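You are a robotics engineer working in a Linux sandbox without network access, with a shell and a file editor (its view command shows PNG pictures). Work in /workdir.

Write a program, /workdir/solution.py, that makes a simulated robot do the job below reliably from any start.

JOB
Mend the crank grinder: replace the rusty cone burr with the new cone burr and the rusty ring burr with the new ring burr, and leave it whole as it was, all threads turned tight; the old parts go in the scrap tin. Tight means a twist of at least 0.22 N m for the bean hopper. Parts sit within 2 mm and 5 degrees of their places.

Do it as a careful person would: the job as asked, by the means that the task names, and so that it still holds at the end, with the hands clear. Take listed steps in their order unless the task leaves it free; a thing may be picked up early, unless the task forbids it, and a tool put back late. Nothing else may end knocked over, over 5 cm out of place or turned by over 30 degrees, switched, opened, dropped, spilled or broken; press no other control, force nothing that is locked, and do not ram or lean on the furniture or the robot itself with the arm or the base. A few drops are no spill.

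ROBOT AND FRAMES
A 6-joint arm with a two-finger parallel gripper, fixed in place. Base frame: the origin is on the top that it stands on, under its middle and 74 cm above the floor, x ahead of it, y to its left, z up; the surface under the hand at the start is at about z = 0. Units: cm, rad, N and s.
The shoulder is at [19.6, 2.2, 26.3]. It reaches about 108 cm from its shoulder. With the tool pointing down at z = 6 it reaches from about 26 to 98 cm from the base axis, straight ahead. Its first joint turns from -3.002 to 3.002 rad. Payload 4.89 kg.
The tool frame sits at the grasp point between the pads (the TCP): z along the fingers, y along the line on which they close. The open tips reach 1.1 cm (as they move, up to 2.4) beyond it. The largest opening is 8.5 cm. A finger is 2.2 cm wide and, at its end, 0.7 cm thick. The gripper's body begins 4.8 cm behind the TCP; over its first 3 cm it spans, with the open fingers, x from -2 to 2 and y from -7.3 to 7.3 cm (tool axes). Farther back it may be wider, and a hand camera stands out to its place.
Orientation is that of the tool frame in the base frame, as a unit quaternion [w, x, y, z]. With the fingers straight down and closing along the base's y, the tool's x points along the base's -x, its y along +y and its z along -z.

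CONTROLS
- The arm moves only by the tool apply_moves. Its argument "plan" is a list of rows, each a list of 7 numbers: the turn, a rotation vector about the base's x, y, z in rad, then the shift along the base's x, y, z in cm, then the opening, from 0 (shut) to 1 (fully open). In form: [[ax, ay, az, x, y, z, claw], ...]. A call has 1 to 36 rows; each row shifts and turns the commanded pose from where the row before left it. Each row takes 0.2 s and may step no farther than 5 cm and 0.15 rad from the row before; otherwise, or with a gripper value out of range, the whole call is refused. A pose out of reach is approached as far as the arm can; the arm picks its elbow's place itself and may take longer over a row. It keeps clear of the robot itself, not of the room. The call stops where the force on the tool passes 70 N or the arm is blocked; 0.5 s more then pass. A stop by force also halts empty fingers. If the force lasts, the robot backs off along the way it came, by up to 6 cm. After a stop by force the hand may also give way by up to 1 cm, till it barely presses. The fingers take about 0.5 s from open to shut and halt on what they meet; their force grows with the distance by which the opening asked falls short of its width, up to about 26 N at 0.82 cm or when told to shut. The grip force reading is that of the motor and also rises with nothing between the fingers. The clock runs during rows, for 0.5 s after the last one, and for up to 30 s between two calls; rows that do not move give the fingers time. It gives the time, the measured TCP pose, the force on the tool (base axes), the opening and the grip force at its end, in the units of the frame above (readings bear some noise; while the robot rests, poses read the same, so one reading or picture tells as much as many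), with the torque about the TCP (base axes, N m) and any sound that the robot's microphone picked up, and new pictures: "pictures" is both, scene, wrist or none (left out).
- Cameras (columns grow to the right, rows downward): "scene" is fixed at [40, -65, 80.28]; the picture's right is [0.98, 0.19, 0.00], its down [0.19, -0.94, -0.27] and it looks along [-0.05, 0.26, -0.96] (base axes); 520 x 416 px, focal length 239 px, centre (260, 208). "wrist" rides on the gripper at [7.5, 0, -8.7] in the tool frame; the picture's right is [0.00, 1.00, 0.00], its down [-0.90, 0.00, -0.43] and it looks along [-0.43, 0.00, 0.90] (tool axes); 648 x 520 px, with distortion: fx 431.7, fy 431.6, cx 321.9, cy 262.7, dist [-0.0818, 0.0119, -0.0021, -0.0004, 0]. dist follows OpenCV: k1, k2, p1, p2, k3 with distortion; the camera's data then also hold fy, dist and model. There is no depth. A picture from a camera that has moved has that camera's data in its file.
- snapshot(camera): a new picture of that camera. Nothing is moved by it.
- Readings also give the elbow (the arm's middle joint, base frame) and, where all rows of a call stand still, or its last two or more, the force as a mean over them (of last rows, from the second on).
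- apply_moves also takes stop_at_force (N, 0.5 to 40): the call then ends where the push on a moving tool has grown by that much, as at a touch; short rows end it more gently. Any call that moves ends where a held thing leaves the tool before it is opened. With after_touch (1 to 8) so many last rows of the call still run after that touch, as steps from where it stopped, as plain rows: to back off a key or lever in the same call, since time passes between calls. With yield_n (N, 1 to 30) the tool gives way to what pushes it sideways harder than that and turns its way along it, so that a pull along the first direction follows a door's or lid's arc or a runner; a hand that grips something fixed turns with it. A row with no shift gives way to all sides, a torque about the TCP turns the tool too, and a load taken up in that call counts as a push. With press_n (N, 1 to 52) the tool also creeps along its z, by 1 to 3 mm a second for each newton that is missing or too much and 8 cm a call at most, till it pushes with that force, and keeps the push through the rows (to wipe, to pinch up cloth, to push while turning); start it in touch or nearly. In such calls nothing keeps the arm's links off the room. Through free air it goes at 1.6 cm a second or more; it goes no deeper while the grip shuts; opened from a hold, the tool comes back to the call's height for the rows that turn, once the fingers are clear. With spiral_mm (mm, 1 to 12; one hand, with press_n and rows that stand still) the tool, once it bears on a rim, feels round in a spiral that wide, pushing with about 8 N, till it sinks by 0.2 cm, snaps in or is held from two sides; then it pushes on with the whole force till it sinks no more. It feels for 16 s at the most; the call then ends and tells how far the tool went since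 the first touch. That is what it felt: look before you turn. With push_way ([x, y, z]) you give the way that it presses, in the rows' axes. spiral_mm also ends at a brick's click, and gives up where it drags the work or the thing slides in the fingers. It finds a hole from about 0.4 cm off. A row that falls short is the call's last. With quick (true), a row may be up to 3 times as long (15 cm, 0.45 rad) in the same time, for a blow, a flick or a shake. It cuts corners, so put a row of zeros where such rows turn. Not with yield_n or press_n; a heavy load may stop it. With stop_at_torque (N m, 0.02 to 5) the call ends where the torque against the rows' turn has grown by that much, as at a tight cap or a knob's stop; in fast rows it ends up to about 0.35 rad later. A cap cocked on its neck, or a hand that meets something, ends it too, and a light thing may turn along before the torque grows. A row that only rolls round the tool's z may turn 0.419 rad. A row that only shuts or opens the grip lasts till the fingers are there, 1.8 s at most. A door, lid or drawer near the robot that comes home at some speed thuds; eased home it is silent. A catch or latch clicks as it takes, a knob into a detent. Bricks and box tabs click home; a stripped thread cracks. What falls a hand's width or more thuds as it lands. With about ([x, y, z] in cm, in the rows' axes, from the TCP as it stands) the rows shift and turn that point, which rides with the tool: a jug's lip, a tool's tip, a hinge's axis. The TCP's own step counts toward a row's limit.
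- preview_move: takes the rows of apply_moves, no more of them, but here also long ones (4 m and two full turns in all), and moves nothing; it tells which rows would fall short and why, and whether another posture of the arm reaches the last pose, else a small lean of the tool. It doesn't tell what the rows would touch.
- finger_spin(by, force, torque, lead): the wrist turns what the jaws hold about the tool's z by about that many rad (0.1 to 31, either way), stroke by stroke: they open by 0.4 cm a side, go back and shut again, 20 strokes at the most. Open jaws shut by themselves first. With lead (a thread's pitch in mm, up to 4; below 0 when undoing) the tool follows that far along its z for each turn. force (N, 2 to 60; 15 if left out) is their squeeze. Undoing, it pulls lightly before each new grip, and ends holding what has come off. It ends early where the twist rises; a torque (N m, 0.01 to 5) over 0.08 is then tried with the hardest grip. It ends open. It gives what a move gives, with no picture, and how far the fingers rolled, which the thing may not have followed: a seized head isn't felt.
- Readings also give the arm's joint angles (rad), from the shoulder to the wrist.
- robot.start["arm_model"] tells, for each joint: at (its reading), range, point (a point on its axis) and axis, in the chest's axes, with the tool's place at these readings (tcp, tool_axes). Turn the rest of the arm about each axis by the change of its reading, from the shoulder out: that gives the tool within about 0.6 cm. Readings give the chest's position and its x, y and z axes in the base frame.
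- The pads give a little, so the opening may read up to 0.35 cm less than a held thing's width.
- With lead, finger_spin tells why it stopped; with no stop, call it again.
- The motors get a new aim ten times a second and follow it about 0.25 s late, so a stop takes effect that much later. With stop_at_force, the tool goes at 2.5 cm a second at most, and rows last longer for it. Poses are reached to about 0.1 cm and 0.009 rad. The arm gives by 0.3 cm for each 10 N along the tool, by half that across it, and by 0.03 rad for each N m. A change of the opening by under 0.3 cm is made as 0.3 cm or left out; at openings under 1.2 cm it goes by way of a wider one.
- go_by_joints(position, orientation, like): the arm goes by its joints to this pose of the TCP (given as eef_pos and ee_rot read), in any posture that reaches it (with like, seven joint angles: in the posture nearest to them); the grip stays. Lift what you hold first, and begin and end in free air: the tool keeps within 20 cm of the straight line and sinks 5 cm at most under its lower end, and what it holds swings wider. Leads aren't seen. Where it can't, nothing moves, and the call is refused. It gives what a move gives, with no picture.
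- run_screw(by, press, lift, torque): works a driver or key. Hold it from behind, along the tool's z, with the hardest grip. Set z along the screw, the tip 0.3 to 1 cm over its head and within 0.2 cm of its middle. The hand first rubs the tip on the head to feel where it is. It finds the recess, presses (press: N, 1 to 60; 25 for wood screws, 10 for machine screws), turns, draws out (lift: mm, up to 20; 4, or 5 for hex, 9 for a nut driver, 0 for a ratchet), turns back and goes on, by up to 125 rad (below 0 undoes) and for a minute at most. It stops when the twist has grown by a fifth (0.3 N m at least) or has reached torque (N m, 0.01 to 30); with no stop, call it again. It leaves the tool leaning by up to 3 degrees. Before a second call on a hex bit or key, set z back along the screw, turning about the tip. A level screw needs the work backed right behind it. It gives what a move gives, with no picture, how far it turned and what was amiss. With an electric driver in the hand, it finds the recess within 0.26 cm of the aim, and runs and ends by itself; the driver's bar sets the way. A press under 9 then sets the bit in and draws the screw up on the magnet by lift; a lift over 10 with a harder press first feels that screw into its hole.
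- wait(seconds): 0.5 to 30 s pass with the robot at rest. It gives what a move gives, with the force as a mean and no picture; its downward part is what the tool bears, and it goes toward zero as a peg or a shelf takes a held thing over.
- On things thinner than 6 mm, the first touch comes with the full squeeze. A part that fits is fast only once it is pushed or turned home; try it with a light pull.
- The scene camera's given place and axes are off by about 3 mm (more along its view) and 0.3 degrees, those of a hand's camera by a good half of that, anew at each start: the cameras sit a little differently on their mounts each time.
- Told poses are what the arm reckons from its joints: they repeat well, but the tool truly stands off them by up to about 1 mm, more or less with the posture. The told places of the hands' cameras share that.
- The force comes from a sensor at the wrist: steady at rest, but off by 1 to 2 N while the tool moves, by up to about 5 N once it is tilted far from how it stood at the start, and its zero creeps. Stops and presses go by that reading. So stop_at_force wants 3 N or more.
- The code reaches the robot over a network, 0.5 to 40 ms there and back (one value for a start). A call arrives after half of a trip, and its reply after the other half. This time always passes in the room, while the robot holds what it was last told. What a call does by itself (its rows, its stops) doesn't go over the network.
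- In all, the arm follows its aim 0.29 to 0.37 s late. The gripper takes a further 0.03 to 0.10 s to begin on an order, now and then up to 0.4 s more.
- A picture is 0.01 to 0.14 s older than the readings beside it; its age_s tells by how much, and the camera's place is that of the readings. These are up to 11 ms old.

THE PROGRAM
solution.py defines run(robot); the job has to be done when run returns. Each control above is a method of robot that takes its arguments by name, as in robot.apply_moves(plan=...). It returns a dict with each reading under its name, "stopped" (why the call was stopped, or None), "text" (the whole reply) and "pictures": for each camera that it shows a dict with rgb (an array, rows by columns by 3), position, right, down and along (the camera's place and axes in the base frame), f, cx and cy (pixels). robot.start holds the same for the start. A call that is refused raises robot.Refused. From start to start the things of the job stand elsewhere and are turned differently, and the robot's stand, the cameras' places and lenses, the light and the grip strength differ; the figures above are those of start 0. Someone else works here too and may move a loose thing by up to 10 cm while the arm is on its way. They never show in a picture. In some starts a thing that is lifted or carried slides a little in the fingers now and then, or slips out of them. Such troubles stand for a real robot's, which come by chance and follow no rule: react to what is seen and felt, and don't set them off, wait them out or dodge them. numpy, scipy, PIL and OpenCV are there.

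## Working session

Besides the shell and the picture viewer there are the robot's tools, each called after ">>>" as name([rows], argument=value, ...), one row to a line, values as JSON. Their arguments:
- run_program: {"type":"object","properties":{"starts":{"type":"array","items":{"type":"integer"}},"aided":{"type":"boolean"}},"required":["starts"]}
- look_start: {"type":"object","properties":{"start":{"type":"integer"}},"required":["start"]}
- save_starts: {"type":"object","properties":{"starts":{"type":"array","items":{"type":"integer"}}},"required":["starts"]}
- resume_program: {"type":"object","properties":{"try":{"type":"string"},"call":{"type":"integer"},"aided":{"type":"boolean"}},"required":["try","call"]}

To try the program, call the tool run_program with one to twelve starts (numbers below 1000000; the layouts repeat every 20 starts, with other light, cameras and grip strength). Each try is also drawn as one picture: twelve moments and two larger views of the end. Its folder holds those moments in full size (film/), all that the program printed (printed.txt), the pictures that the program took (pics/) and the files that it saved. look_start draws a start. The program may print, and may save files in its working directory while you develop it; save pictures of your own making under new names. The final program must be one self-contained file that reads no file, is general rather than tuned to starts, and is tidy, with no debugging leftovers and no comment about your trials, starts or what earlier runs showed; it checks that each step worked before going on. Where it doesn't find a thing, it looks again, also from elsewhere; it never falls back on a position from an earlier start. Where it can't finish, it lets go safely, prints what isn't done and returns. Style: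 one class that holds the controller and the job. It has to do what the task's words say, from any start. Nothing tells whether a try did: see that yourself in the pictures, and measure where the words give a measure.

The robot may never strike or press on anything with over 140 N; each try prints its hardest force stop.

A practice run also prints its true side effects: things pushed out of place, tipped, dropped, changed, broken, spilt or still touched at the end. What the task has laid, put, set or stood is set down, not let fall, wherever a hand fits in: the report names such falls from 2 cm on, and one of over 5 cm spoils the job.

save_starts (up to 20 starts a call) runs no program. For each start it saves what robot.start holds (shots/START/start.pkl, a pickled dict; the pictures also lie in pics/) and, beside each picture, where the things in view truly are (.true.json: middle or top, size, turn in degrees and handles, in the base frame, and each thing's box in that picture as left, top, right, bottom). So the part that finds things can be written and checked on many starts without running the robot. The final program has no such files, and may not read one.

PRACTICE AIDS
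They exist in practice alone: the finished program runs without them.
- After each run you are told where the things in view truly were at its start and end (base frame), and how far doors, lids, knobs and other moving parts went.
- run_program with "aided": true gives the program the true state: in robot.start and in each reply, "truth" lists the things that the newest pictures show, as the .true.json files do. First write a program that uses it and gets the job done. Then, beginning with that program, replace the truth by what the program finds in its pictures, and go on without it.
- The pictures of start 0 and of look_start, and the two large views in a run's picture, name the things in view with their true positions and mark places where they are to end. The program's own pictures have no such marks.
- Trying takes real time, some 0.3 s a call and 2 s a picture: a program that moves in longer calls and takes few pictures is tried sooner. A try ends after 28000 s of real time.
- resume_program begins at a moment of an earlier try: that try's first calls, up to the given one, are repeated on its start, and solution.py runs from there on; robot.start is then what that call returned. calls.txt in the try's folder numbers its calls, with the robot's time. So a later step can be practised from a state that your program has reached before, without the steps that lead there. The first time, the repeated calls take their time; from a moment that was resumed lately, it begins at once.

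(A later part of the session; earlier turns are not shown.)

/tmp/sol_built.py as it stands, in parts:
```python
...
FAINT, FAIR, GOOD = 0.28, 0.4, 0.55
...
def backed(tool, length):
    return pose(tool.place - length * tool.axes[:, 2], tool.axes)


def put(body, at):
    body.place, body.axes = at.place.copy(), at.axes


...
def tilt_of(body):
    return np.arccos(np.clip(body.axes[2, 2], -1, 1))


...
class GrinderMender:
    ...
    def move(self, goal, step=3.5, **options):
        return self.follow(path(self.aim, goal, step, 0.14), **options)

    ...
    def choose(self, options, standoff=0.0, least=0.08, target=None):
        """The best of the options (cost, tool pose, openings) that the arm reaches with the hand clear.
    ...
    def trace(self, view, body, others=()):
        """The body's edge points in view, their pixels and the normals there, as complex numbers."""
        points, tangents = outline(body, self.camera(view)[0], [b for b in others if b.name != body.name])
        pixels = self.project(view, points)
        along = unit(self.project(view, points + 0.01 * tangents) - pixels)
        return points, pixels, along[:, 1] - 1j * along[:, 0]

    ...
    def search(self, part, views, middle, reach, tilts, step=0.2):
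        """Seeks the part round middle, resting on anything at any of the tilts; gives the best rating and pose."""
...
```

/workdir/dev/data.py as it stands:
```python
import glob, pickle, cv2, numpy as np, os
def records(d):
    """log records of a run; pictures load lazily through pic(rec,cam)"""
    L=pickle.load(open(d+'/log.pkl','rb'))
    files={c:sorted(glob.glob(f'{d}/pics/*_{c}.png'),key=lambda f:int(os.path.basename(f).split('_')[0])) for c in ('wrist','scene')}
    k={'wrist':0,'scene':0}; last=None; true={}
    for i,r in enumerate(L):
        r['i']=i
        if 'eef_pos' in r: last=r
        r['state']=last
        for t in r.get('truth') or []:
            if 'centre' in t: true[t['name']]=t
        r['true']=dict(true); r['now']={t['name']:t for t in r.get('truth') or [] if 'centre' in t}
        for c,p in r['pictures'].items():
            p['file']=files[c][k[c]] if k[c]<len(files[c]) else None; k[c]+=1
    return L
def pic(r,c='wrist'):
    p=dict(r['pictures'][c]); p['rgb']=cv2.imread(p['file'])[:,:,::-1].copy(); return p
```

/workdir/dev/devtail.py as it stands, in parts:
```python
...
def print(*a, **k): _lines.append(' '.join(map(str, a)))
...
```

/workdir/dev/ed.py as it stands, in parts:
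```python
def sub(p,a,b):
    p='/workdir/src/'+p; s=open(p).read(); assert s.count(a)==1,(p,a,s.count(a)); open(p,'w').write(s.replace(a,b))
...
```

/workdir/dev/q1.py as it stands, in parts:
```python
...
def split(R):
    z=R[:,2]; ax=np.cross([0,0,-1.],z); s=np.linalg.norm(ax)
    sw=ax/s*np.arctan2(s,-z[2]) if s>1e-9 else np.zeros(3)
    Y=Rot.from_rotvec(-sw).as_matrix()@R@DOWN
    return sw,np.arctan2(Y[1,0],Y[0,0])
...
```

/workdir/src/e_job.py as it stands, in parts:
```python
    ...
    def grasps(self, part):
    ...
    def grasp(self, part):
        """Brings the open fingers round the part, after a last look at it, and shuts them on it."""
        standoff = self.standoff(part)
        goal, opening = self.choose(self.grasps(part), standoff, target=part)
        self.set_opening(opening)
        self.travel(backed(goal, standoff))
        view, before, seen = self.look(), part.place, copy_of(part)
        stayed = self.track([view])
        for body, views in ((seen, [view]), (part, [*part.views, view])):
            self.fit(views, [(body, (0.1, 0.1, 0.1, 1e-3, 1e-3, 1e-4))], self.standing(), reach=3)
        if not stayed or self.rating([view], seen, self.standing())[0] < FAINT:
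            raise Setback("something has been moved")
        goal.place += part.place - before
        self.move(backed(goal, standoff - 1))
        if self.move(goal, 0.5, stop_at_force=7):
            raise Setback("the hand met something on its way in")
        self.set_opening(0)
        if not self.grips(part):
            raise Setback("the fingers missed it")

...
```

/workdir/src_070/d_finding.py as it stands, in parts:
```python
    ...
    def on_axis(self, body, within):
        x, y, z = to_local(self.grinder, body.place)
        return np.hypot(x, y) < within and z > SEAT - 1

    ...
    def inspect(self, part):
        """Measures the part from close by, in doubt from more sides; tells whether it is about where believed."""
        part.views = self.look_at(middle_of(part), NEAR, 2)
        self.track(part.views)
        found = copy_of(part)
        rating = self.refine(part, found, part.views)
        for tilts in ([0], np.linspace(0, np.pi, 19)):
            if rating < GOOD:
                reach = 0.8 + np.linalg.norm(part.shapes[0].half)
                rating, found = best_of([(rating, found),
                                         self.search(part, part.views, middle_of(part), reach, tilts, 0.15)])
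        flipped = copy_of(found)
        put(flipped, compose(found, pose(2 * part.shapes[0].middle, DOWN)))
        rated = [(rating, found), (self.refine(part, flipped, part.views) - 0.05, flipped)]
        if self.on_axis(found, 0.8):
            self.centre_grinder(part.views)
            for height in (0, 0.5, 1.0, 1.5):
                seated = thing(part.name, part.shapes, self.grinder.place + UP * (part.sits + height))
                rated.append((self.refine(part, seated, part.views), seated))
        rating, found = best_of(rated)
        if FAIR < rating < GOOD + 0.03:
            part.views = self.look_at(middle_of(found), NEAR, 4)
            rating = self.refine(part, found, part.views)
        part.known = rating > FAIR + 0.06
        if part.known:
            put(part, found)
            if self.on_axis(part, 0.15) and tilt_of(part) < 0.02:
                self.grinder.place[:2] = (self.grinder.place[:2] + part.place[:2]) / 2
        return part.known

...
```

```bash
cd /workdir && ./py - <<'E'
from ed import *
sub('e_job.py','''        self.move(backed(goal, standoff - 1))
        if self.move(goal, 0.5, stop_at_force=7):
''','''        if self.move(backed(goal, standoff - 1), stop_at_force=7) or self.move(goal, 0.5, stop_at_force=7):
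''')
sub('e_job.py','''        goal, opening = self.choose(self.grasps(part), standoff, target=part)
''','''        goal, opening = self.choose(self.grasps(part), standoff, max(0.08 - 0.03 * self.setbacks, -0.2), part)
''')
E
cat dev/resume.py; cat dev/drops.py; cat dev/devtail.py; grep -n "Trying\|Stopped" runs/070_start143/printed.txt | head -30; grep -n "Trying\|Stopped" runs/070_start142/printed.txt | head -30
```

```text
"""resume.py RUN CALL FIRST LAST : builds a dev solution that restores the belief at that call and runs steps FIRST..LAST"""
from off import *
import sys,os
L=records('runs/'+sys.argv[1]); k=int(sys.argv[2]); b=L[k+1]['belief']; first,last=int(sys.argv[3]),int(sys.argv[4])
B={n:[np.array(x).tolist() for x in v] for n,v in b.items() if n not in('mount','held','grip')}
claw=[r['kw']['plan'][-1][6] for r in L[:k+1] if r['call']=='apply_moves'][-1]
open('/tmp/extra.py','w').write(f'''
def _prepare(m):
    B={B!r}
    m.mount=np.array({b['mount'].tolist()!r}); m.claw={claw!r}; m.robot.true.update({L[k]['true']!r})
    for body in (m.board,m.leaflet,m.grinder,m.tin,*m.parts):
        p,a,k=B[body.name]; body.place,body.axes,body.known=np.array(p),np.array(a),k
        if body.name=={b['held']!r}: m.held=body; m.grip=pose(*map(np.array,{[np.array(x).tolist() for x in b['grip']] if b['grip'] else None!r}))
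    for step,part in ((2,m.old_ring),(3,m.old_cone),(4,m.new_cone),(5,m.new_ring)): part.settled=step<{first}
    f=m.carry_out; n=[-1]
    def g(*a):
        n[0]+=1
        if {first}<=n[0]<={last}: f(*a)
    m.carry_out=g
''')
os.system('./build.sh dev /tmp/extra.py')


def _prepare(m):
    """forces drops at random moments of carrying, to exercise the recovery"""
    seed = int(abs(m.robot.start['pictures']['wrist']['rgb'].astype(int).sum())) % 100000
    rng = np.random.default_rng(seed); send = m.send; left = {p.name: int(rng.random() < 0.6) for p in m.parts}
    def faulty(rows, **options):
        rows = np.array(rows)
        if m.held and left[m.held.name] and not options and np.abs(rows[:, 3:]).sum() > 2 and rng.random() < 0.4:
            left[m.held.name] -= 1
            k = int(rng.integers(0, len(rows) + 1)); part = m.held
            if k: send(rows[:k])
            print('  DROP', part.name, 'at G', _G(m, part))
            m.robot.apply_moves(plan=[[0, 0, 0, 0, 0, 0, min((m.opening + 1) / 8.5, 1)]] * 2 + [[0] * 7] * 4)
            return send(np.zeros((1, 6)))
        return send(rows, **options)
    m.send = faulty


# ---- development only
import time as _time, pickle as _pickle, traceback as _tb
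np.set_printoptions(precision=2, suppress=True, linewidth=200)
_lines = []
_print = print
def print(*a, **k): _lines.append(' '.join(map(str, a)))
def _cmp(m, b):
    name = {'grinder': 'crank grinder', 'board': 'grinder repair board'}.get(b.name, b.name)
    t = m.robot.true.get(name)
    if not t: return '(no truth)'
    c = np.array(t['centre'])
    mine = to_world(b, [0, 1.5, 8.25]) if b.name == 'grinder' else to_world(b, [0, 0, 1.1]) if b.name == 'scrap tin' else middle_of(b)
    return 'err %s tilt %.0f/%s yaw %s' % (mine - c, np.degrees(tilt_of(b)), t.get('tilt'), t.get('yaw'))
def _trace(name, after):
    f = getattr(GrinderMender, name)
    def g(self, *a, **k):
        old = self.robot.tag; self.robot.tag = name + ':' + (a[0].name if a and hasattr(a[0], 'name') else self.held.name if self.held else '')
        tag = self.robot.tag; t0 = _time.process_time(); held = self.held
        try: out = f(self, *a, **k)
        finally: self.robot.tag = old
        txt = after(self, a, out, held)
        if txt is not None: print('  [%d t%.0f c%.1f] %s %s' % (len(self.robot.log) - 1, max(r.get('time', 0) for r in self.robot.log[-70:]), _time.process_time() - t0, tag.replace(' burr', ''), txt))
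        return out
    setattr(GrinderMender, name, g)
def _G(m, b): return to_local(m.board, middle_of(b)).round(1)
_trace('seek_board', lambda m, a, o, h: '%.2f %s' % (o[0], o[1] and o[1].place))
_trace('survey', lambda m, a, o, h: 'mount %s %s | ' % (m.mount[:3], np.degrees(m.mount[3:])) + ' | '.join(b.name + ' ' + _cmp(m, b) for b in (m.grinder, m.tin, m.hopper, m.new_cone, m.new_ring)))
_trace('search', lambda m, a, o, h: '%d tilts reach %.0f: %.2f at G%s %s' % (len(a[4]), a[3], o[0], _G(m, o[1]), _cmp(m, o[1])))
_trace('inspect', lambda m, a, o, h: '%s %.2f G%s z %.2f %s' % (o, m.rating(a[0].views, a[0], m.standing(a[0]))[0], _G(m, a[0]), a[0].place[2], _cmp(m, a[0])) + (' | grinder ' + _cmp(m, m.grinder) + ' off %s' % to_local(m.grinder, a[0].place)[:2] if m.on_axis(a[0], 1) else ''))
_trace('shift', lambda m, a, o, h: _cmp(m, a[0]))
_trace('track', lambda m, a, o, h: None if o else 'MOVED grinder %s %s tin %s %s' % (m.grinder.known, _cmp(m, m.grinder), m.tin.known, _cmp(m, m.tin)))
_trace('measure_grip', lambda m, a, o, h: '%.2f grip %s skew %.1f %s' % (m.rating([a[0]], h)[0], m.grip.place, np.degrees(m.skew()), _cmp(m, h)))
_trace('pick_up', lambda m, a, o, h: 'w %.2f grip %s skew %.1f lean %.0f roll %.1f' % (m.opening, m.grip.place, np.degrees(m.skew()), 180 - np.degrees(tilt_of(m.tool)), roll_of(m.tool)))
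_trace('lower', lambda m, a, o, h: 'above %.2f z %.2f %s' % (o, h.place[2], _cmp(m, h)))
_trace('bring_to_axis', lambda m, a, o, h: None if 'spiral_mm' not in m.robot.log[-1]['kw'] else 'SPIRAL z %.2f %s %s' % (h.place[2], _cmp(m, h), m.robot.log[-1]['text'].split('\n')[0][:300]))
_trace('turn', lambda m, a, o, h: '%.2f %s row %s roll %.3f z %.2f Tz %s %s' % (a[1], o, m.robot.log[-1]['text'].split('row ')[-1][:3] if o else '-', roll_of(m.tool), a[0].place[2], m.robot.log[-1]['ft_torque'][2], _cmp(m, a[0])))
_trace('unscrew', lambda m, a, o, h: 'ok')
_trace('screw_in', lambda m, a, o, h: '%s %s' % (o, [r.get('fingers rolled') for r in m.robot.log[-3:] if r['call'] == 'finger_spin']))
def _verdict(m):
    T = m.robot.true
    if 'crank grinder' not in T: return ''
    g = T['crank grinder']; R = rot(UP * np.radians(g['yaw'])); axis = np.array(g['centre']) - R @ [0, 1.5, 0]
    out = []; ok = True
    for n, z, per in (('new cone burr', 15.3, 60), ('new ring burr', 15.1, 180), ('bean hopper', 17.8, 0)):
        t = T[n]; d = np.linalg.norm(np.array(t['centre']) - [*axis[:2], z]); y = (t['yaw'] - g['yaw'] + per / 2) % per - per / 2 if per else (t['yaw'] - g['yaw'])% 360
        ok &= d < 0.25 and (not per or abs(y) <= 4) and (t.get('tilt') or 0) < 5; out.append('%.1f/%d' % (d, y))
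    for n in ('rusty cone burr', 'rusty ring burr'):
        d = (np.array(T[n]['centre']) - T['scrap tin']['centre']) @ rot(UP * np.radians(T['scrap tin']['yaw'])); ok &= abs(d[0]) < 5 and abs(d[1]) < 7 and d[2] < 1.6
    return ('OK ' if ok else 'BAD ') + ' '.join(out)
def run(robot):
    t0 = _time.time(); r = Logged(robot); m = r.m = GrinderMender(r)
    try:
        _prepare(m)
        m.mend()
    except Exception: _lines.append(_tb.format_exc()); _print(_tb.format_exc()[-600:])
    finally:
        r.save(); print(_verdict(m), 'real %.0f cpu %.0f' % (_time.time() - t0, _time.process_time())); open('trace.txt', 'w').write('\n'.join(_lines) + '\n')
        _print(_lines[-2][:90], _lines[-1], '| setbacks', sum(l.startswith('Trying') for l in _lines))
def _prepare(m): pass
1:Stopped: too many setbacks. Not done: fit the new ring burr; screw the hopper on tight; ch BAD 0.1/1 21.6/-24 22.7/138 real 1985 cpu 281 | setbacks 28
1:Stopped: too many setbacks. Not done: put the rusty cone burr in the tin; fit the new cone BAD 18.5/15 23.3/21 26.3/355 real 1281 cpu 313 | setbacks 26
```

```bash
cd /workdir && cat dev/off.py; cat dev/logwrap.py; ls runs/070_start143 | head; grep -n "" runs/070_start143/trace.txt | sed -n '1,400p' | cut -c1-170 | grep -i -n "inspect\|seek\|locate\|Trying\|search" | tail -40
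```

```text
"""offline harness: builds the class from the parts in src/"""
import glob, types, numpy as np, re
from data import *
from montage import montage
def build():
    src=open('/workdir/src/a_geometry.py').read()
    for f in sorted(glob.glob('/workdir/src/[b-y]_*.py')): src+='\n'+open(f).read()
    m=types.ModuleType('sol'); open('/tmp/sol_built.py','w').write(src); exec(compile(src,'/tmp/sol_built.py','exec'),m.__dict__); return m
S=build()
from scipy.spatial.transform import Rotation
np.set_printoptions(precision=2,suppress=True,linewidth=200)
TRUE={'grinder':'crank grinder','board':'grinder repair board'}
def mender(r):
    """a controller in the state that it had at record r"""
    m=S.GrinderMender(types.SimpleNamespace(start=r['state']))
    b=r.get('belief')
    if b:
        m.mount=b['mount'].copy()
        for body in (m.board,m.leaflet,m.grinder,m.tin,*m.parts):
            p,a,k=b[body.name]; body.place,body.axes,body.known=p.copy(),a.copy(),k
            if b['held']==body.name: m.held=body; m.grip=S.pose(*b['grip'])
    return m
def view_of(m,r,held=None):
    keep=m.tool,m.opening; h,m.held=m.held,None; m.read(r['state']); m.held=h
    covers=[S.to_world(m.tool,S.corners(s)) for s in S.finger_boxes(m.opening)]
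    if held is not None: covers.append(S.to_world(held,S.skin(held.shapes[0],1.2)))
    v=m.make_view(pic(r),covers); v.rec=r; m.tool,m.opening=keep; return v
def draw(m,v,bodies,others=(),s=3,around=None,half=80,gamma=0.6):
    im=np.clip(255*(v.rgb[:,:,::-1]/255)**gamma,0,255).astype(np.uint8)
    im=cv2.resize(im,None,fx=s,fy=s,interpolation=cv2.INTER_CUBIC)
    for k,b in enumerate(bodies):
        P,uv,n=m.trace(v,b,others)
        for p in (uv+0.5)*s-0.5:
            if abs(p).max()<1e4: cv2.circle(im,(int(round(p[0])),int(round(p[1]))),1 if s<3 else 2,[(0,255,0),(0,0,255),(255,255,0),(255,0,255),(0,255,255)][k%5],-1)
    if around is not None:
        c=np.int32(np.clip(m.project(v,np.array(around,float)),half,v.size-half)); im=im[(c[1]-half)*s:(c[1]+half)*s,(c[0]-half)*s:(c[0]+half)*s]
    return im
def true_body(t,shapes,name=None):
    return S.thing(name or t['name'],shapes,[*t['centre'][:2],t['foot_top_z'][0]],S.rot([0,0,np.radians(t['yaw'])]))
def true_grinder(t):
    R=S.rot([0,0,np.radians(t['yaw'])]); p=np.array([*t['centre'][:2],0])-R@[0,1.5,0]
    return S.thing('grinder',S.GRINDER,p,R,known=True)
class Fake:
    """a robot that reaches everything"""
    Refused=ValueError
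    def preview_move(self,plan): return {'stopped':None}
class Got(Exception): pass


class Logged:
    """Development only: records every reply."""
    def __init__(self, robot):
        self._r = robot; self.start = robot.start; self.Refused = robot.Refused; self.m = None
        self.log = []; self.tag = ''; self.true = {}; self.n = 0; self._note('start', {}, robot.start)
    def _note(self, name, kw, out):
        rec = {k: v for k, v in out.items() if k != 'pictures'}
        rec['pictures'] = {c: {k: v for k, v in p.items() if k != 'rgb'} for c, p in (out.get('pictures') or {}).items()}
        rec['call'] = name; rec['kw'] = kw; rec['tag'] = self.tag
        m = self.m
        if m:
            rec['belief'] = {b.name: (b.place.copy(), b.axes.copy(), b.known) for b in (m.board, m.leaflet, m.grinder, m.tin, *m.parts)}
            rec['belief'].update(mount=m.mount.copy(), held=m.held and m.held.name, grip=m.grip and (m.grip.place, m.grip.axes))
        self.log.append(rec)
        for t in out.get('truth') or []:
            if 'centre' in t: self.true[t['name']] = t
    def save(self):
        import pickle
        pickle.dump(self.log, open('log.pkl', 'wb'))
    def __getattr__(self, name):
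        f = getattr(self._r, name)
        def g(**kw):
            out = f(**kw); self._note(name, kw, out); return out
        return g
calls.txt
film
film.png
log.pkl
pics
printed.txt
solution.py
trace.txt
108:108:Trying again to fit the new ring burr: something has been moved.
109:109:  [633 t1139 c1.8] inspect:new ring True 0.49 G[-0.4  0.  15.8] z 14.40 err [  6.65 -16.56  12.51] tilt 20/90 yaw 66.0 | grinder err [-0.07 -0.1  -0.05] tilt 0/0 yaw 
110:110:Trying again to fit the new ring burr: something has been moved.
111:111:  [661 t1181 c1.8] inspect:new ring True 0.49 G[-0.4 -0.  15.8] z 14.37 err [  6.65 -16.56  12.48] tilt 20/90 yaw 66.0 | grinder err [-0.09 -0.06 -0.05] tilt 0/0 yaw 
112:112:Trying again to fit the new ring burr: something has been moved.
113:113:  [676 t1204 c0.5] search:new ring 1 tilts reach 4: 0.49 at G[-0.9 -0.3 15.9] err [  6.36 -16.02  12.57] tilt 0/90 yaw 66.0
114:114:  [676 t1204 c5.9] search:new ring 19 tilts reach 4: 0.56 at G[-0.2  0.2 15.7] err [  6.83 -16.7   12.39] tilt 19/90 yaw 66.0
115:115:  [688 t1233 c8.3] inspect:new ring True 0.47 G[-0.2  0.2 15.7] z 14.31 err [  6.82 -16.69  12.42] tilt 19/90 yaw 66.0 | grinder err [-0.09 -0.13 -0.05] tilt 0/0 yaw 
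116:116:Trying again to fit the new ring burr: something has been moved.
117:117:  [704 t1257 c1.0] search:new ring 1 tilts reach 4: 0.40 at G[-1.2  0.  15.9] err [  6.65 -15.68  12.57] tilt 0/90 yaw 66.0
118:118:  [704 t1257 c8.5] search:new ring 19 tilts reach 4: 0.54 at G[-0.4 -0.1 15.7] err [  6.53 -16.55  12.38] tilt 23/90 yaw 66.0
119:119:  [717 t1291 c11.4] inspect:new ring True 0.54 G[-0.4 -0.1 15.7] z 14.32 err [  6.55 -16.53  12.41] tilt 23/90 yaw 66.0 | grinder err [-0.09 -0.11 -0.05] tilt 0/0 yaw
120:120:Trying again to fit the new ring burr: something has been moved.
121:121:  [732 t1312 c0.7] search:new ring 1 tilts reach 4: 0.44 at G[-0.9 -0.6 15.5] err [  6.09 -16.03  12.17] tilt 0/90 yaw 66.0
122:122:  [732 t1312 c7.7] search:new ring 19 tilts reach 4: 0.58 at G[-0.1 -0.3 15.9] err [  6.34 -16.85  12.6 ] tilt 30/90 yaw 66.0
123:123:  [732 t1312 c9.5] inspect:new ring True 0.58 G[-0.1 -0.3 15.9] z 14.59 err [  6.34 -16.85  12.6 ] tilt 30/90 yaw 66.0 | grinder err [-0.07 -0.08 -0.05] tilt 0/0 yaw 
124:124:Trying again to fit the new ring burr: something has been moved.
125:125:  [759 t1365 c1.9] inspect:new ring False 0.49 G[-0.1 -0.3 15.9] z 14.56 err [  6.34 -16.85  12.56] tilt 30/90 yaw 66.0 | grinder err [-0.08 -0.11 -0.05] tilt 0/0 yaw
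126:126:  [769 t1377 c1.2] search:new ring 1 tilts reach 13: 0.41 at G[-0.5 -0.6 14.9] err [  6.   -16.42  11.62] tilt 3/90 yaw 66.0
127:127:  [776 t1388 c0.7] search:new ring 1 tilts reach 4: 0.48 at G[-0.4 -0.8 16. ] err [  5.8  -16.56  12.73] tilt 0/90 yaw 66.0
128:128:  [776 t1388 c6.9] search:new ring 19 tilts reach 4: 0.55 at G[-0.4 -0.3 15.9] err [  6.35 -16.56  12.61] tilt 31/90 yaw 66.0
129:129:  [789 t1417 c9.5] inspect:new ring True 0.50 G[-0.4 -0.3 15.8] z 14.48 err [  6.39 -16.56  12.47] tilt 31/90 yaw 66.0 | grinder err [-0.08 -0.1  -0.05] tilt 0/0 yaw 
130:130:Trying again to fit the new ring burr: something has been moved.
131:131:  [804 t1438 c0.6] search:new ring 1 tilts reach 4: 0.46 at G[-0.9  0.  16.1] err [  6.68 -16.    12.84] tilt 0/90 yaw 66.0
132:132:  [804 t1438 c6.3] search:new ring 19 tilts reach 4: 0.58 at G[-0.4 -0.1 15.5] err [  6.58 -16.53  12.19] tilt 21/90 yaw 66.0
133:133:  [819 t1470 c8.8] inspect:new ring True 0.50 G[-0.4  0.  15.2] z 13.85 err [  6.65 -16.54  11.94] tilt 22/90 yaw 66.0 | grinder err [-0.1  -0.1  -0.05] tilt 0/0 yaw 
134:134:Trying again to fit the new ring burr: something has been moved.
135:135:  [834 t1493 c1.1] inspect:new ring True 0.62 G[-0.3 -0.1 14.9] z 13.59 err [  6.57 -16.6   11.65] tilt 25/90 yaw 66.0 | grinder err [-0.1  -0.09 -0.05] tilt 0/0 yaw 
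136:136:Trying again to fit the new ring burr: the fingers missed it.
137:137:  [852 t1522 c0.8] search:new ring 1 tilts reach 4: 0.45 at G[-0.8  0.  15.7] err [  6.68 -16.11  12.37] tilt 0/90 yaw 66.0
138:138:  [852 t1522 c7.3] search:new ring 19 tilts reach 4: 0.48 at G[ 0.2 -0.2 15.8] err [  6.48 -17.09  12.5 ] tilt 29/90 yaw 66.0
139:139:  [865 t1551 c9.9] inspect:new ring True 0.49 G[ 0.  -0.1 15.6] z 14.06 err [  6.51 -16.93  12.26] tilt 4/90 yaw 66.0 | grinder err [-0.09 -0.09 -0.05] tilt 0/0 yaw -
140:140:Trying again to fit the new ring burr: something has been moved.
141:141:  [879 t1572 c0.8] search:new ring 1 tilts reach 4: 0.48 at G[-0.8  0.5 15.4] err [  7.16 -16.07  12.12] tilt 0/90 yaw 66.0
142:142:  [879 t1572 c7.8] search:new ring 19 tilts reach 4: 0.48 at G[-0.  -0.3 15.7] err [  6.3  -16.88  12.43] tilt 153/90 yaw 66.0
143:143:  [892 t1604 c9.8] inspect:new ring False 0.47 G[ 0.  -0.1 15.5] z 14.04 err [  6.5  -16.92  12.24] tilt 4/90 yaw 66.0 | grinder err [-0.09 -0.09 -0.05] tilt 0/0 yaw 
144:144:  [902 t1620 c1.5] search:new ring 1 tilts reach 13: 0.35 at G[-0.6 -0.8 15.2] err [  5.88 -16.29  11.89] tilt 0/90 yaw 66.0
145:145:  [902 t1620 c3.3] search:new ring 2 tilts reach 13: 0.57 at G[4.7 1.  5. ] err [  7.63 -21.59   1.7 ] tilt 89/90 yaw 66.0
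146:146:  [922 t1665 c1.3] inspect:new ring True 0.50 G[4.6 1.3 4.9] z 4.79 err [  7.96 -21.55   1.57] tilt 87/90 yaw 66.0
147:147:Trying again to fit the new ring burr: the hand finds no clear way.
```

```bash
cd /workdir && cut -c1-200 runs/070_start143/trace.txt | sed -n '25,62p'; echo ...; cut -c1-200 runs/070_start143/trace.txt | sed -n '145,175p'; echo; cut -c1-200 runs/070_start142/trace.txt | sed -n '10,40p'
```

```text
  [82 t205 c1.4] pick_up:bean hopper w 5.92 grip [ 0.13 -0.    5.77] skew 0.2 lean 17 roll -0.1
  [86 t214 c0.2] measure_grip:bean hopper 0.73 grip [ 0.75 -0.05  5.55] skew 9.1 err [-0.05 -0.02  0.03] tilt 9/9 yaw 48.0
Trying again to take the hopper off: the bean hopper has shifted in the fingers.
  [91 t220 c0.0] measure_grip:bean hopper 0.66 grip [ 0.69 -0.06  5.56] skew 9.2 err [-0.02 -0.14  0.09] tilt 0/0 yaw 48.0
  [94 t226 c0.0] lower:bean hopper above -0.05 z 1.16 err [-0.05 -0.15  0.06] tilt 0/0 yaw 48.0
  [104 t238 c0.5] inspect:bean hopper True 0.85 G[-14.   12.5   5.1] z 1.09 err [-0.05 -0.13 -0.01] tilt 0/0 yaw 48.0
  [111 t247 c1.1] inspect:rusty ring True 0.65 G[-0.1  0.  15. ] z 13.55 err [ 0.06 -0.16 -0.25] tilt 3/8 yaw -89.0 | grinder err [-0.07 -0.11 -0.05] tilt 0/0 yaw -90.0 off [-0.11 -0.02]
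  [120 t262 c0.7] pick_up:rusty ring w 4.28 grip [ 0.08 -0.    3.79] skew 0.2 lean 3 roll -0.5
  [125 t272 c0.2] measure_grip:rusty ring 0.85 grip [-0.15 -0.06  3.52] skew 9.8 err [-0.01 -0.09 -0.05] tilt 10/10 yaw -106.0
Trying again to put the rusty ring burr in the tin: the rusty ring burr has shifted in the fingers.
  [130 t279 c0.0] measure_grip:rusty ring 0.82 grip [-0.12 -0.04  3.47] skew 9.8 err [-0.03 -0.04  0.04] tilt 0/1 yaw -106.0
  [133 t283 c0.0] lower:rusty ring above -0.06 z 1.51 err [-0.05 -0.14  0.01] tilt 0/1 yaw -105.0
  [143 t295 c0.4] inspect:rusty ring True 0.86 G[17.5 -4.   3. ] z 1.46 err [-0.08 -0.13 -0.04] tilt 0/0 yaw -105.0
  [150 t304 c1.0] inspect:rusty cone True 0.84 G[-0.   0.  15.3] z 13.64 err [-0.04 -0.11  0.04] tilt 0/0 yaw -90.0 | grinder err [-0.06 -0.1  -0.05] tilt 0/0 yaw -90.0 off [0.01 0.02]
  [159 t318 c0.4] pick_up:rusty cone w 1.56 grip [ 0.04 -0.    4.32] skew 0.1 lean 0 roll 0.4
  [163 t327 c0.0] measure_grip:rusty cone 0.56 grip [0.04 0.   4.3 ] skew 0.4 err [-0.11 -0.08 -0.03] tilt 1/0 yaw -143.0
  [166 t332 c0.0] lower:rusty cone above -0.02 z 1.52 err [-0.04 -0.04  0.02] tilt 0/0 yaw -143.0
  [176 t344 c0.5] inspect:rusty cone True 0.77 G[16.5  1.   3.2] z 1.50 err [-0.01 -0.07 -0.  ] tilt 0/0 yaw -143.0
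  [184 t356 c0.6] inspect:new cone True 0.65 G[-22.3   6.    2.8] z 1.08 err [-0.05 -0.11 -0.02] tilt 0/0 yaw 176.0
  [193 t370 c1.3] pick_up:new cone w 1.60 grip [-0.01 -0.    4.29] skew 0.0 lean 0 roll 0.4
  DROP new cone burr at G [-22.3   6.   21.2]
Trying again to fit the new cone burr: it slipped out of the fingers.
  [209 t393 c1.1] search:new cone 1 tilts reach 13: 0.62 at G[-22.3   6.    2.8] err [-0.08 -0.05 -0.02] tilt 0/0 yaw 166.0
  [216 t408 c0.5] inspect:new cone True 0.64 G[-22.3   6.    2.7] z 1.05 err [-0.07 -0.06 -0.05] tilt 0/0 yaw 166.0
  [225 t420 c1.3] pick_up:new cone w 1.56 grip [-0.03  0.    4.26] skew 0.2 lean 0 roll -0.6
  [229 t425 c0.0] measure_grip:new cone 0.58 grip [-0.   -0.04  4.3 ] skew 0.3 err [-0.   -0.07 -0.06] tilt 0/0 yaw -164.0
  [232 t430 c0.0] lower:new cone above -0.39 z 15.01 err [-0.05 -0.09 -0.09] tilt 0/1 yaw -165.0
  [233 t436 c0.0] turn:new cone -1.46 True row 24: roll -0.446 z 14.19 Tz 0.0 err [-0.09 -0.04 -0.11] tilt 0/0 yaw 142.0
  [234 t437 c0.0] turn:new cone 0.13 False row - roll -0.581 z 14.23 Tz 0.0 err [-0.09 -0.05 -0.07] tilt 0/0 yaw 150.0
  [245 t451 c1.1] inspect:new cone True 0.71 G[-0.1 -0.  15.3] z 13.64 err [-0.09 -0.04  0.04] tilt 0/0 yaw 150.0 | grinder err [-0.08 -0.07 -0.05] tilt 0/0 yaw -90.0 off [-0.03 -0.01]
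  [252 t466 c0.5] inspect:new ring True 0.78 G[-16.3 -10.8   2.6] z 1.06 err [-0.06 -0.12 -0.04] tilt 0/0 yaw -26.0
Trying again to fit the new ring burr: something has been moved.
  [267 t487 c0.4] search:new ring 1 tilts reach 4: 0.18 at G[-12.2  -7.3   2.7] err [-0.49  1.98  0.14] tilt 0/0 yaw -15.0
  [267 t487 c3.4] search:new ring 19 tilts reach 4: 0.55 at G[-10.3  -6.9   2.9] err [-0.07  0.09  0.26] tilt 9/0 yaw -15.0
  [282 t518 c5.1] inspect:new ring True 0.47 G[-10.3  -6.9   2.9] z 1.43 err [-0.07  0.1   0.32] tilt 8/0 yaw -15.0
Trying again to fit the new ring burr: it slipped out of the fingers.
  [304 t552 c1.4] search:new ring 1 tilts reach 13: 0.66 at G[-10.6  -7.2   2.5] err [-0.09 -0.07 -0.07] tilt 0/0 yaw -17.0
  [311 t568 c0.5] inspect:new ring True 0.75 G[-10.7  -7.2   2.6] z 1.07 err [-0.07 -0.06 -0.03] tilt 0/0 yaw -17.0
...
  [902 t1620 c3.3] search:new ring 2 tilts reach 13: 0.57 at G[4.7 1.  5. ] err [  7.63 -21.59   1.7 ] tilt 89/90 yaw 66.0
  [922 t1665 c1.3] inspect:new ring True 0.50 G[4.6 1.3 4.9] z 4.79 err [  7.96 -21.55   1.57] tilt 87/90 yaw 66.0
Trying again to fit the new ring burr: the hand finds no clear way.
Stopped: too many setbacks. Not done: fit the new ring burr; screw the hopper on tight; check that the rusty ring burr is still in the tin; check that the rusty cone burr is still in the tin.
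BAD 0.1/1 21.6/-24 22.7/138 real 1985 cpu 281

  [36 t71 c0.0] turn:bean hopper -2.22 False row - roll 2.648 z 13.75 Tz -0.01 err [-0.09 -0.01 -0.05] tilt 0/0 yaw -90.0
  [38 t81 c0.0] turn:bean hopper 5.30 False row - roll -2.650 z 13.75 Tz -0.04 err [-0.09 -0.01 -0.25] tilt 0/0 yaw -146.0
  [40 t90 c0.0] turn:bean hopper -5.30 False row - roll 2.643 z 13.75 Tz 0.0 err [-0.09 -0.01 -0.25] tilt 0/0 yaw -146.0
  [42 t99 c0.0] turn:bean hopper 5.30 False row - roll -2.658 z 13.75 Tz -0.07 err [-0.09 -0.01 -0.55] tilt 0/0 yaw 157.0
  [44 t109 c0.0] turn:bean hopper -5.31 False row - roll 2.649 z 13.75 Tz 0.0 err [-0.09 -0.01 -0.55] tilt 0/0 yaw 157.0
  [46 t118 c0.0] turn:bean hopper 5.30 False row - roll -2.648 z 13.75 Tz -0.04 err [ 0.01 -0.01 -0.75] tilt 0/0 yaw 101.0
  [48 t127 c0.0] turn:bean hopper -5.30 False row - roll 2.641 z 13.75 Tz 0.0 err [ 0.01 -0.01 -0.75] tilt 0/0 yaw 101.0
  [50 t137 c0.0] turn:bean hopper 5.30 False row - roll -2.668 z 13.75 Tz 0.0 err [ 0.01  0.09 -0.95] tilt 0/0 yaw 45.0
  [51 t139 c0.2] unscrew: ok
  [52 t141 c0.5] pick_up:bean hopper w 5.92 grip [ 0.03 -0.    5.69] skew 0.1 lean 0 roll -2.7
  [56 t153 c0.2] measure_grip:bean hopper 0.66 grip [ 0.15 -0.05  6.04] skew 1.6 err [-0.01 -0.14 -0.03] tilt 2/1 yaw -95.0
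  [59 t158 c0.0] lower:bean hopper above -0.08 z 1.13 err [-0.02 -0.13 -0.07] tilt 0/1 yaw -95.0
  [69 t169 c0.5] inspect:bean hopper True 0.79 G[-20.  -11.5   5.1] z 1.13 err [-0.03  0.02  0.03] tilt 0/0 yaw -95.0
  [76 t179 c1.2] inspect:rusty ring True 0.81 G[ 0. -0. 15.] z 13.53 err [-0.05 -0.03 -0.07] tilt 0/0 yaw -90.0 | grinder err [-0.04 -0.04 -0.05] tilt 0/0 yaw -90.0 off [-0. -0.]
  [85 t193 c0.7] pick_up:rusty ring w 4.32 grip [ 0.   -0.    3.75] skew 0.2 lean 0 roll -0.6
  DROP rusty ring burr at G [ 0.  0. 22.]
Trying again to put the rusty ring burr in the tin: it slipped out of the fingers.
  [101 t216 c1.5] search:rusty ring 1 tilts reach 13: 0.32 at G[-0.5 -0.5 16.1] err [-0.65  0.59  1.  ] tilt 0/0 yaw -90.0
  [101 t216 c3.7] search:rusty ring 2 tilts reach 13: 0.41 at G[-0.6 -0.3 15.3] err [-0.45  0.62  0.22] tilt 176/0 yaw -90.0
  [108 t230 c0.7] search:rusty ring 1 tilts reach 4: 0.00 at G[-0.2 -0.7 16.5] err [-0.86  0.23  1.44] tilt 0/0 yaw -90.0
  [108 t230 c7.2] search:rusty ring 19 tilts reach 4: 0.82 at G[ 0.2 -0.1 15.1] err [-0.17 -0.17 -0.03] tilt 8/0 yaw -90.0
  [108 t230 c9.1] inspect:rusty ring True 0.82 G[ 0.2 -0.1 15.1] z 13.59 err [-0.17 -0.17 -0.03] tilt 8/0 yaw -90.0 | grinder err [-0.05 -0.02 -0.05] tilt 0/0 yaw -90.0 off [ 0.45 -0.06]
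  [117 t257 c4.7] pick_up:rusty ring w 4.28 grip [-0.41  0.    3.73] skew 10.2 lean 2 roll 0.3
  [122 t267 c0.2] measure_grip:rusty ring 0.80 grip [ 0.03 -0.08  3.74] skew 3.2 err [-0.01  0.   -0.08] tilt 7/8 yaw -58.0
Trying again to put the rusty ring burr in the tin: the rusty ring burr has shifted in the fingers.
  [128 t277 c0.0] measure_grip:rusty ring 0.81 grip [-0.04 -0.04  3.73] skew 3.2 err [-0.08 -0.07 -0.07] tilt 0/1 yaw -104.0
  [131 t281 c0.0] lower:rusty ring above -0.09 z 1.44 err [-0.03 -0.08 -0.06] tilt 0/0 yaw -104.0
  [141 t292 c0.5] inspect:rusty ring True 0.84 G[17.5 -5.   3. ] z 1.45 err [-0.08 -0.04 -0.05] tilt 0/0 yaw -104.0
  [148 t302 c1.1] inspect:rusty cone True 0.80 G[-0.  -0.  15.3] z 13.65 err [-0.06 -0.03  0.05] tilt 0/0 yaw -90.0 | grinder err [-0.06 -0.02 -0.05] tilt 0/0 yaw -90.0 off [ 0.01 -0.  ]
  [157 t316 c0.4] pick_up:rusty cone w 1.56 grip [ 0.05 -0.    4.27] skew 0.2 lean 0 roll 0.4
  DROP rusty cone burr at G [10.4  0.9 19.3]
```

```bash
cd /workdir && cut -c1-220 runs/070_start143/trace.txt | sed -n '62,82p'; echo; cut -c1-200 runs/070_start142/trace.txt | sed -n '40,56p'
```

```text
  [311 t568 c0.5] inspect:new ring True 0.75 G[-10.7  -7.2   2.6] z 1.07 err [-0.07 -0.06 -0.03] tilt 0/0 yaw -17.0
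  [320 t584 c1.3] pick_up:new ring w 4.32 grip [-0.01 -0.    3.75] skew 0.1 lean 0 roll 0.3
  DROP new ring burr at G [-10.7  -7.2  18.1]
Trying again to fit the new ring burr: it slipped out of the fingers.
  [336 t606 c1.3] search:new ring 1 tilts reach 13: 0.40 at G[-0.7 -0.1 17.1] err [  6.58 -16.23  13.83] tilt 3/90 yaw 66.0
  [343 t619 c0.6] search:new ring 1 tilts reach 4: 0.50 at G[-0.7 -0.5 16.5] err [  6.2  -16.18  13.23] tilt 3/90 yaw 66.0
  [343 t619 c6.4] search:new ring 19 tilts reach 4: 0.61 at G[-0.4 -0.1 15.7] err [  6.55 -16.52  12.42] tilt 20/90 yaw 66.0
  [343 t619 c8.1] inspect:new ring True 0.61 G[-0.4 -0.1 15.7] z 14.30 err [  6.55 -16.52  12.42] tilt 20/90 yaw 66.0 | grinder err [-0.09 -0.07 -0.05] tilt 0/0 yaw -90.0 off [ 0.14 -0.04]
Trying again to fit the new ring burr: something has been moved.
  [358 t648 c0.6] search:new ring 1 tilts reach 4: 0.50 at G[-0.9 -0.6 15.5] err [  6.07 -15.99  12.19] tilt 3/90 yaw 66.0
  [358 t648 c6.1] search:new ring 19 tilts reach 4: 0.57 at G[-0.3 -0.1 15.7] err [  6.54 -16.57  12.39] tilt 22/90 yaw 66.0
  [371 t679 c8.5] inspect:new ring True 0.52 G[-0.4 -0.1 15.7] z 14.33 err [  6.59 -16.55  12.4 ] tilt 23/90 yaw 66.0 | grinder err [-0.08 -0.12 -0.05] tilt 0/0 yaw -90.0 off [0.22 0.03]
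Trying again to fit the new ring burr: something has been moved.
  [386 t702 c0.6] search:new ring 1 tilts reach 4: 0.48 at G[-0.9 -0.2 15.6] err [  6.42 -16.    12.33] tilt 0/90 yaw 66.0
  [386 t702 c6.0] search:new ring 19 tilts reach 4: 0.56 at G[-0.2  0.  15.3] err [  6.66 -16.7   12.  ] tilt 11/90 yaw 66.0
  [399 t735 c8.4] inspect:new ring True 0.51 G[-0.2  0.  15.3] z 13.82 err [  6.68 -16.7   11.99] tilt 11/90 yaw 66.0 | grinder err [-0.1  -0.14 -0.05] tilt 0/0 yaw -90.0 off [0.04 0.  ]
Trying again to fit the new ring burr: something has been moved.
  [414 t754 c0.8] search:new ring 1 tilts reach 4: 0.47 at G[-1.   0.2 15. ] err [  6.89 -15.92  11.75] tilt 3/90 yaw 66.0
  [414 t754 c7.3] search:new ring 19 tilts reach 4: 0.54 at G[-0.2 -0.2 15.7] err [  6.45 -16.69  12.41] tilt 162/90 yaw 66.0
  [427 t784 c10.0] inspect:new ring True 0.50 G[-0.2 -0.2 15.7] z 17.14 err [  6.44 -16.67  12.42] tilt 162/90 yaw 66.0 | grinder err [-0.06 -0.12 -0.05] tilt 0/0 yaw -90.0 off [-0.6  -0.51]
Trying again to fit the new ring burr: the fingers missed it.

  DROP rusty cone burr at G [10.4  0.9 19.3]
Trying again to put the rusty cone burr in the tin: it slipped out of the fingers.
  [173 t339 c1.3] search:rusty cone 1 tilts reach 13: 0.29 at G[17.9 -5.7  3.2] err [ 0.91 -8.04  1.01] tilt 0/101 yaw -52.0
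  [173 t339 c3.5] search:rusty cone 2 tilts reach 13: 0.79 at G[ 9.8 -6.8  2.2] err [-0.11  0.05 -0.04] tilt 100/101 yaw -52.0
  [182 t360 c0.5] inspect:rusty cone True 0.76 G[ 9.9 -6.8  2.2] z 2.54 err [-0.1   0.02  0.02] tilt 101/101 yaw -52.0
Trying again to put the rusty cone burr in the tin: the hand finds no clear way.
  [190 t388 c0.6] inspect:rusty cone True 0.79 G[ 9.9 -6.8  2.2] z 2.52 err [-0.09  0.03  0.  ] tilt 101/101 yaw -52.0
Trying again to put the rusty cone burr in the tin: the hand finds no clear way.
  [200 t414 c0.5] inspect:rusty cone True 0.77 G[ 9.9 -6.7  2.3] z 2.60 err [-0.09  0.02  0.08] tilt 101/101 yaw -52.0
Trying again to put the rusty cone burr in the tin: the hand finds no clear way.
  [210 t439 c0.5] inspect:rusty cone True 0.77 G[ 9.9 -6.8  2.2] z 2.49 err [-0.09  0.02 -0.02] tilt 101/101 yaw -52.0
Trying again to put the rusty cone burr in the tin: the hand finds no clear way.
  [218 t460 c0.4] inspect:rusty cone True 0.78 G[ 9.8 -6.7  2.2] z 2.48 err [-0.09  0.04 -0.04] tilt 101/101 yaw -52.0
Trying again to put the rusty cone burr in the tin: the hand finds no clear way.
  [227 t484 c0.4] inspect:rusty cone True 0.76 G[ 9.9 -6.7  2.2] z 2.53 err [-0.08  0.01  0.01] tilt 101/101 yaw -52.0
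Trying again to put the rusty cone burr in the tin: the hand finds no clear way.
  [236 t512 c0.5] inspect:rusty cone True 0.76 G[ 9.9 -6.8  2.2] z 2.53 err [-0.12  0.03  0.01] tilt 101/101 yaw -52.0
```

```bash
cd /workdir && python3 - <<'E'
import glob,re,numpy as np,collections
D=collections.defaultdict(list)
for f in sorted(glob.glob('runs/0[4-7]*_start*/trace.txt')):
    if int(f[5:8])<50: continue
    for l in open(f):
        m=re.search(r'inspect:(\w+ \w+) True ([\d.]+) G\[([^\]]*)\] z ([-\d.]+) err \[([^\]]*)\] tilt (\d+)/(\w+)',l)
        if not m: continue
        name,r,G,z,err,t,tt=m.groups(); G=np.array(G.split(),float); err=np.linalg.norm(np.array(err.split(),float))
        onax=np.hypot(*G[:2])<1.2 and G[2]>13
        D[(name.split()[1],'axis' if onax else 'else','tilted' if 3<int(t) else 'upright','true' if err<1.0 else 'FALSE')].append(float(r))
for k in sorted(D):
    v=np.array(D[k]); print(k,len(v),np.round(np.percentile(v,[0,2,10,50,90,100]),2))
E
```

```text
('cone', 'axis', 'upright', 'true') 53 [0.6  0.6  0.62 0.8  0.85 0.87]
('cone', 'else', 'tilted', 'FALSE') 3 [0.47 0.47 0.48 0.5  0.53 0.54]
('cone', 'else', 'tilted', 'true') 26 [0.66 0.68 0.73 0.76 0.77 0.79]
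('cone', 'else', 'upright', 'true') 82 [0.55 0.62 0.65 0.76 0.81 0.86]
('hopper', 'axis', 'tilted', 'true') 1 [0.72 0.72 0.72 0.72 0.72 0.72]
('hopper', 'axis', 'upright', 'true') 64 [0.78 0.79 0.81 0.85 0.88 0.89]
('hopper', 'else', 'tilted', 'true') 24 [0.65 0.66 0.68 0.72 0.74 0.75]
('hopper', 'else', 'upright', 'true') 64 [0.72 0.74 0.79 0.83 0.86 0.87]
('ring', 'axis', 'tilted', 'FALSE') 20 [0.47 0.48 0.49 0.52 0.59 0.62]
('ring', 'axis', 'tilted', 'true') 3 [0.81 0.81 0.81 0.82 0.83 0.83]
('ring', 'axis', 'upright', 'true') 53 [0.65 0.72 0.75 0.79 0.84 0.85]
('ring', 'else', 'tilted', 'FALSE') 1 [0.5 0.5 0.5 0.5 0.5 0.5]
('ring', 'else', 'tilted', 'true') 3 [0.47 0.48 0.52 0.73 0.74 0.74]
('ring', 'else', 'upright', 'true') 81 [0.61 0.62 0.66 0.81 0.87 0.9 ]
```

```bash
cd /workdir && ./py - <<'E'
from ed import *
sub('d_finding.py','''        part.known = rating > FAIR + 0.06
        if part.known:
            put(part, found)
''','''        part.known = rating > FAIR + 0.06 + self.on_axis(found, 1.5) * min(0.05 + tilt_of(found), 0.17)
        if part.known:
            put(part, found)
''')
sub('d_finding.py','''        """Measures the part from close by, in doubt from more sides; tells whether it is about where believed."""
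''','''        """Measures the part from close by, in doubt from more sides; tells whether it is about where believed.

        In the grinder's neck, whose rims can pass for a leaning part, a better match is asked for.
        """
''')
E
./py dev/resume.py 070_start143 326 5 8; sed -n '320,330p' runs/070_start143/calls.txt | cut -c1-150
```

```text
1346 /tmp/final.py
320 584.0 s apply_moves
321 584.2 s preview_move
322 585.6 s apply_moves
323 588.0 s apply_moves
324 588.9 s apply_moves
325 590.1 s apply_moves
326 591.5 s apply_moves
327 591.6 s preview_move
328 592.5 s apply_moves
329 593.5 s apply_moves
330 594.3 s apply_moves
```

>>> resume_program(try="070_start143", call=326, aided=true)

```text
start 143: the program ran to its end; ended at 1033 s after 1641 calls; force stops 0; side effects: none; picture: runs/071_start143/film.png
truly, at the start (base frame, cm): new cone burr middle [35.5, -33.7, 2.8], turned 176.0 degrees; new ring burr middle [18.7, -39.7, 2.6], turned -26.0 degrees; bean hopper middle [29.5, -56.0, 17.8], turned -90.0 degrees; rusty cone burr middle [29.5, -56.0, 15.3], turned -90.0 degrees; rusty ring burr middle [29.5, -56.0, 15.1], turned -90.0 degrees; scrap tin top [26.5, -73.5, 1.5], turned -90.0 degrees
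truly, at the end (base frame, cm): new cone burr middle [29.5, -56.0, 15.3], turned 150.0 degrees; new ring burr middle [22.8, -39.2, 3.3], turned 66.0 degrees; bean hopper middle [42.0, -42.0, 5.1], turned 48.0 degrees; rusty cone burr middle [30.5, -72.6, 3.2], turned -143.0 degrees; rusty ring burr middle [25.5, -73.5, 3.0], turned -105.0 degrees; scrap tin top [26.5, -73.5, 1.5], turned -90.0 degrees; crank grinder middle [31.0, -56.0, 8.3], turned -90.0 degrees; grinder repair board middle [30.5, -56.0, 0.6], turned -90.0 degrees; grinder crank middle [35.3, -63.1, 8.1], turned to 0.0 degrees (shut 0.0, open 360.0); scrap tin middle [26.5, -73.5, 2.2], turned -90.0 degrees
truly, parts that move: grinder crank turns from 0 (shut) to 360 (open) degrees: 0 at the start, 0 to 0 on the way, 0 at the end
Stopped: too many setbacks. Not done: fit the new ring burr; screw the hopper on tight; ch BAD 0.0/0 21.6/-24 22.7/138 real 589 cpu 86 | setbacks 24
```

```bash
cd /workdir && cut -c1-200 runs/071_start143/trace.txt | head -40
```

```text
  [10 t606 c1.3] search:new ring 1 tilts reach 13: 0.32 at G[-16.6  -6.5   2.6] err [ 0.2  -0.3  -0.65] tilt 0/90 yaw 66.0
  [10 t606 c2.6] search:new ring 2 tilts reach 13: 0.64 at G[-16.9  -6.7   3.1] err [-0.04 -0.04 -0.15] tilt 91/90 yaw 66.0
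  [17 t624 c0.4] inspect:new ring True 0.74 G[-16.8  -6.6   3.1] z 3.19 err [ 0.01 -0.11 -0.16] tilt 92/90 yaw 66.0
Trying again to fit the new ring burr: the hand finds no clear way.
  [85 t640 c0.4] inspect:new ring True 0.70 G[-16.8  -6.7   3.1] z 3.13 err [-0.03 -0.1  -0.21] tilt 91/90 yaw 66.0
Trying again to fit the new ring burr: the hand finds no clear way.
  [153 t656 c0.4] inspect:new ring True 0.73 G[-16.8  -6.7   3.1] z 3.19 err [ 0.   -0.1  -0.16] tilt 92/90 yaw 66.0
Trying again to fit the new ring burr: the hand finds no clear way.
  [221 t674 c0.4] inspect:new ring True 0.71 G[-16.8  -6.7   3.2] z 3.24 err [-0.02 -0.08 -0.1 ] tilt 92/90 yaw 66.0
Trying again to fit the new ring burr: the hand finds no clear way.
  [289 t691 c0.4] inspect:new ring True 0.70 G[-16.8  -6.7   3.2] z 3.22 err [-0.04 -0.08 -0.08] tilt 90/90 yaw 66.0
Trying again to fit the new ring burr: the hand finds no clear way.
  [357 t709 c0.4] inspect:new ring True 0.75 G[-16.8  -6.7   3.2] z 3.22 err [-0.03 -0.08 -0.12] tilt 91/90 yaw 66.0
Trying again to fit the new ring burr: the hand finds no clear way.
  [425 t727 c0.4] inspect:new ring True 0.66 G[-16.9  -6.7   3.2] z 3.19 err [-0.06 -0.06 -0.13] tilt 91/90 yaw 66.0
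Trying again to fit the new ring burr: the hand finds no clear way.
  [493 t745 c0.4] inspect:new ring True 0.69 G[-16.8  -6.7   3.3] z 3.29 err [-0.02 -0.09 -0.03] tilt 91/90 yaw 66.0
Trying again to fit the new ring burr: the hand finds no clear way.
  [561 t762 c0.4] inspect:new ring True 0.73 G[-16.8  -6.7   3.2] z 3.22 err [-0.03 -0.08 -0.11] tilt 91/90 yaw 66.0
Trying again to fit the new ring burr: the hand finds no clear way.
  [629 t780 c0.4] inspect:new ring True 0.71 G[-16.8  -6.7   3.2] z 3.20 err [-0.07 -0.08 -0.12] tilt 91/90 yaw 66.0
Trying again to fit the new ring burr: the hand finds no clear way.
  [697 t799 c0.4] inspect:new ring True 0.73 G[-16.9  -6.7   3.2] z 3.26 err [-0.03 -0.06 -0.06] tilt 91/90 yaw 66.0
Trying again to fit the new ring burr: the hand finds no clear way.
  [765 t817 c0.4] inspect:new ring True 0.72 G[-16.8  -6.7   3.2] z 3.23 err [-0.05 -0.09 -0.09] tilt 91/90 yaw 66.0
Trying again to fit the new ring burr: the hand finds no clear way.
  [833 t835 c0.4] inspect:new ring True 0.72 G[-16.8  -6.7   3.2] z 3.25 err [-0.04 -0.09 -0.07] tilt 91/90 yaw 66.0
Trying again to fit the new ring burr: the hand finds no clear way.
  [901 t856 c0.4] inspect:new ring True 0.67 G[-16.8  -6.7   3.2] z 3.22 err [-0.02 -0.08 -0.13] tilt 92/90 yaw 66.0
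Trying again to fit the new ring burr: the hand finds no clear way.
  [969 t871 c0.4] inspect:new ring True 0.67 G[-16.8  -6.7   3.1] z 3.15 err [-0.06 -0.07 -0.16] tilt 90/90 yaw 66.0
Trying again to fit the new ring burr: the hand finds no clear way.
  [1037 t887 c0.4] inspect:new ring True 0.74 G[-16.8  -6.7   3.2] z 3.24 err [-0.03 -0.07 -0.09] tilt 91/90 yaw 66.0
Trying again to fit the new ring burr: the hand finds no clear way.
  [1105 t907 c0.4] inspect:new ring True 0.74 G[-16.8  -6.7   3.2] z 3.22 err [-0.04 -0.07 -0.1 ] tilt 91/90 yaw 66.0
Trying again to fit the new ring burr: the hand finds no clear way.
  [1173 t924 c0.4] inspect:new ring True 0.69 G[-16.8  -6.7   3.2] z 3.19 err [-0.04 -0.09 -0.13] tilt 91/90 yaw 66.0
Trying again to fit the new ring burr: the hand finds no clear way.
  [1241 t940 c0.4] inspect:new ring True 0.73 G[-16.8  -6.7   3.2] z 3.24 err [-0.04 -0.07 -0.09] tilt 91/90 yaw 66.0
Trying again to fit the new ring burr: the hand finds no clear way.
```

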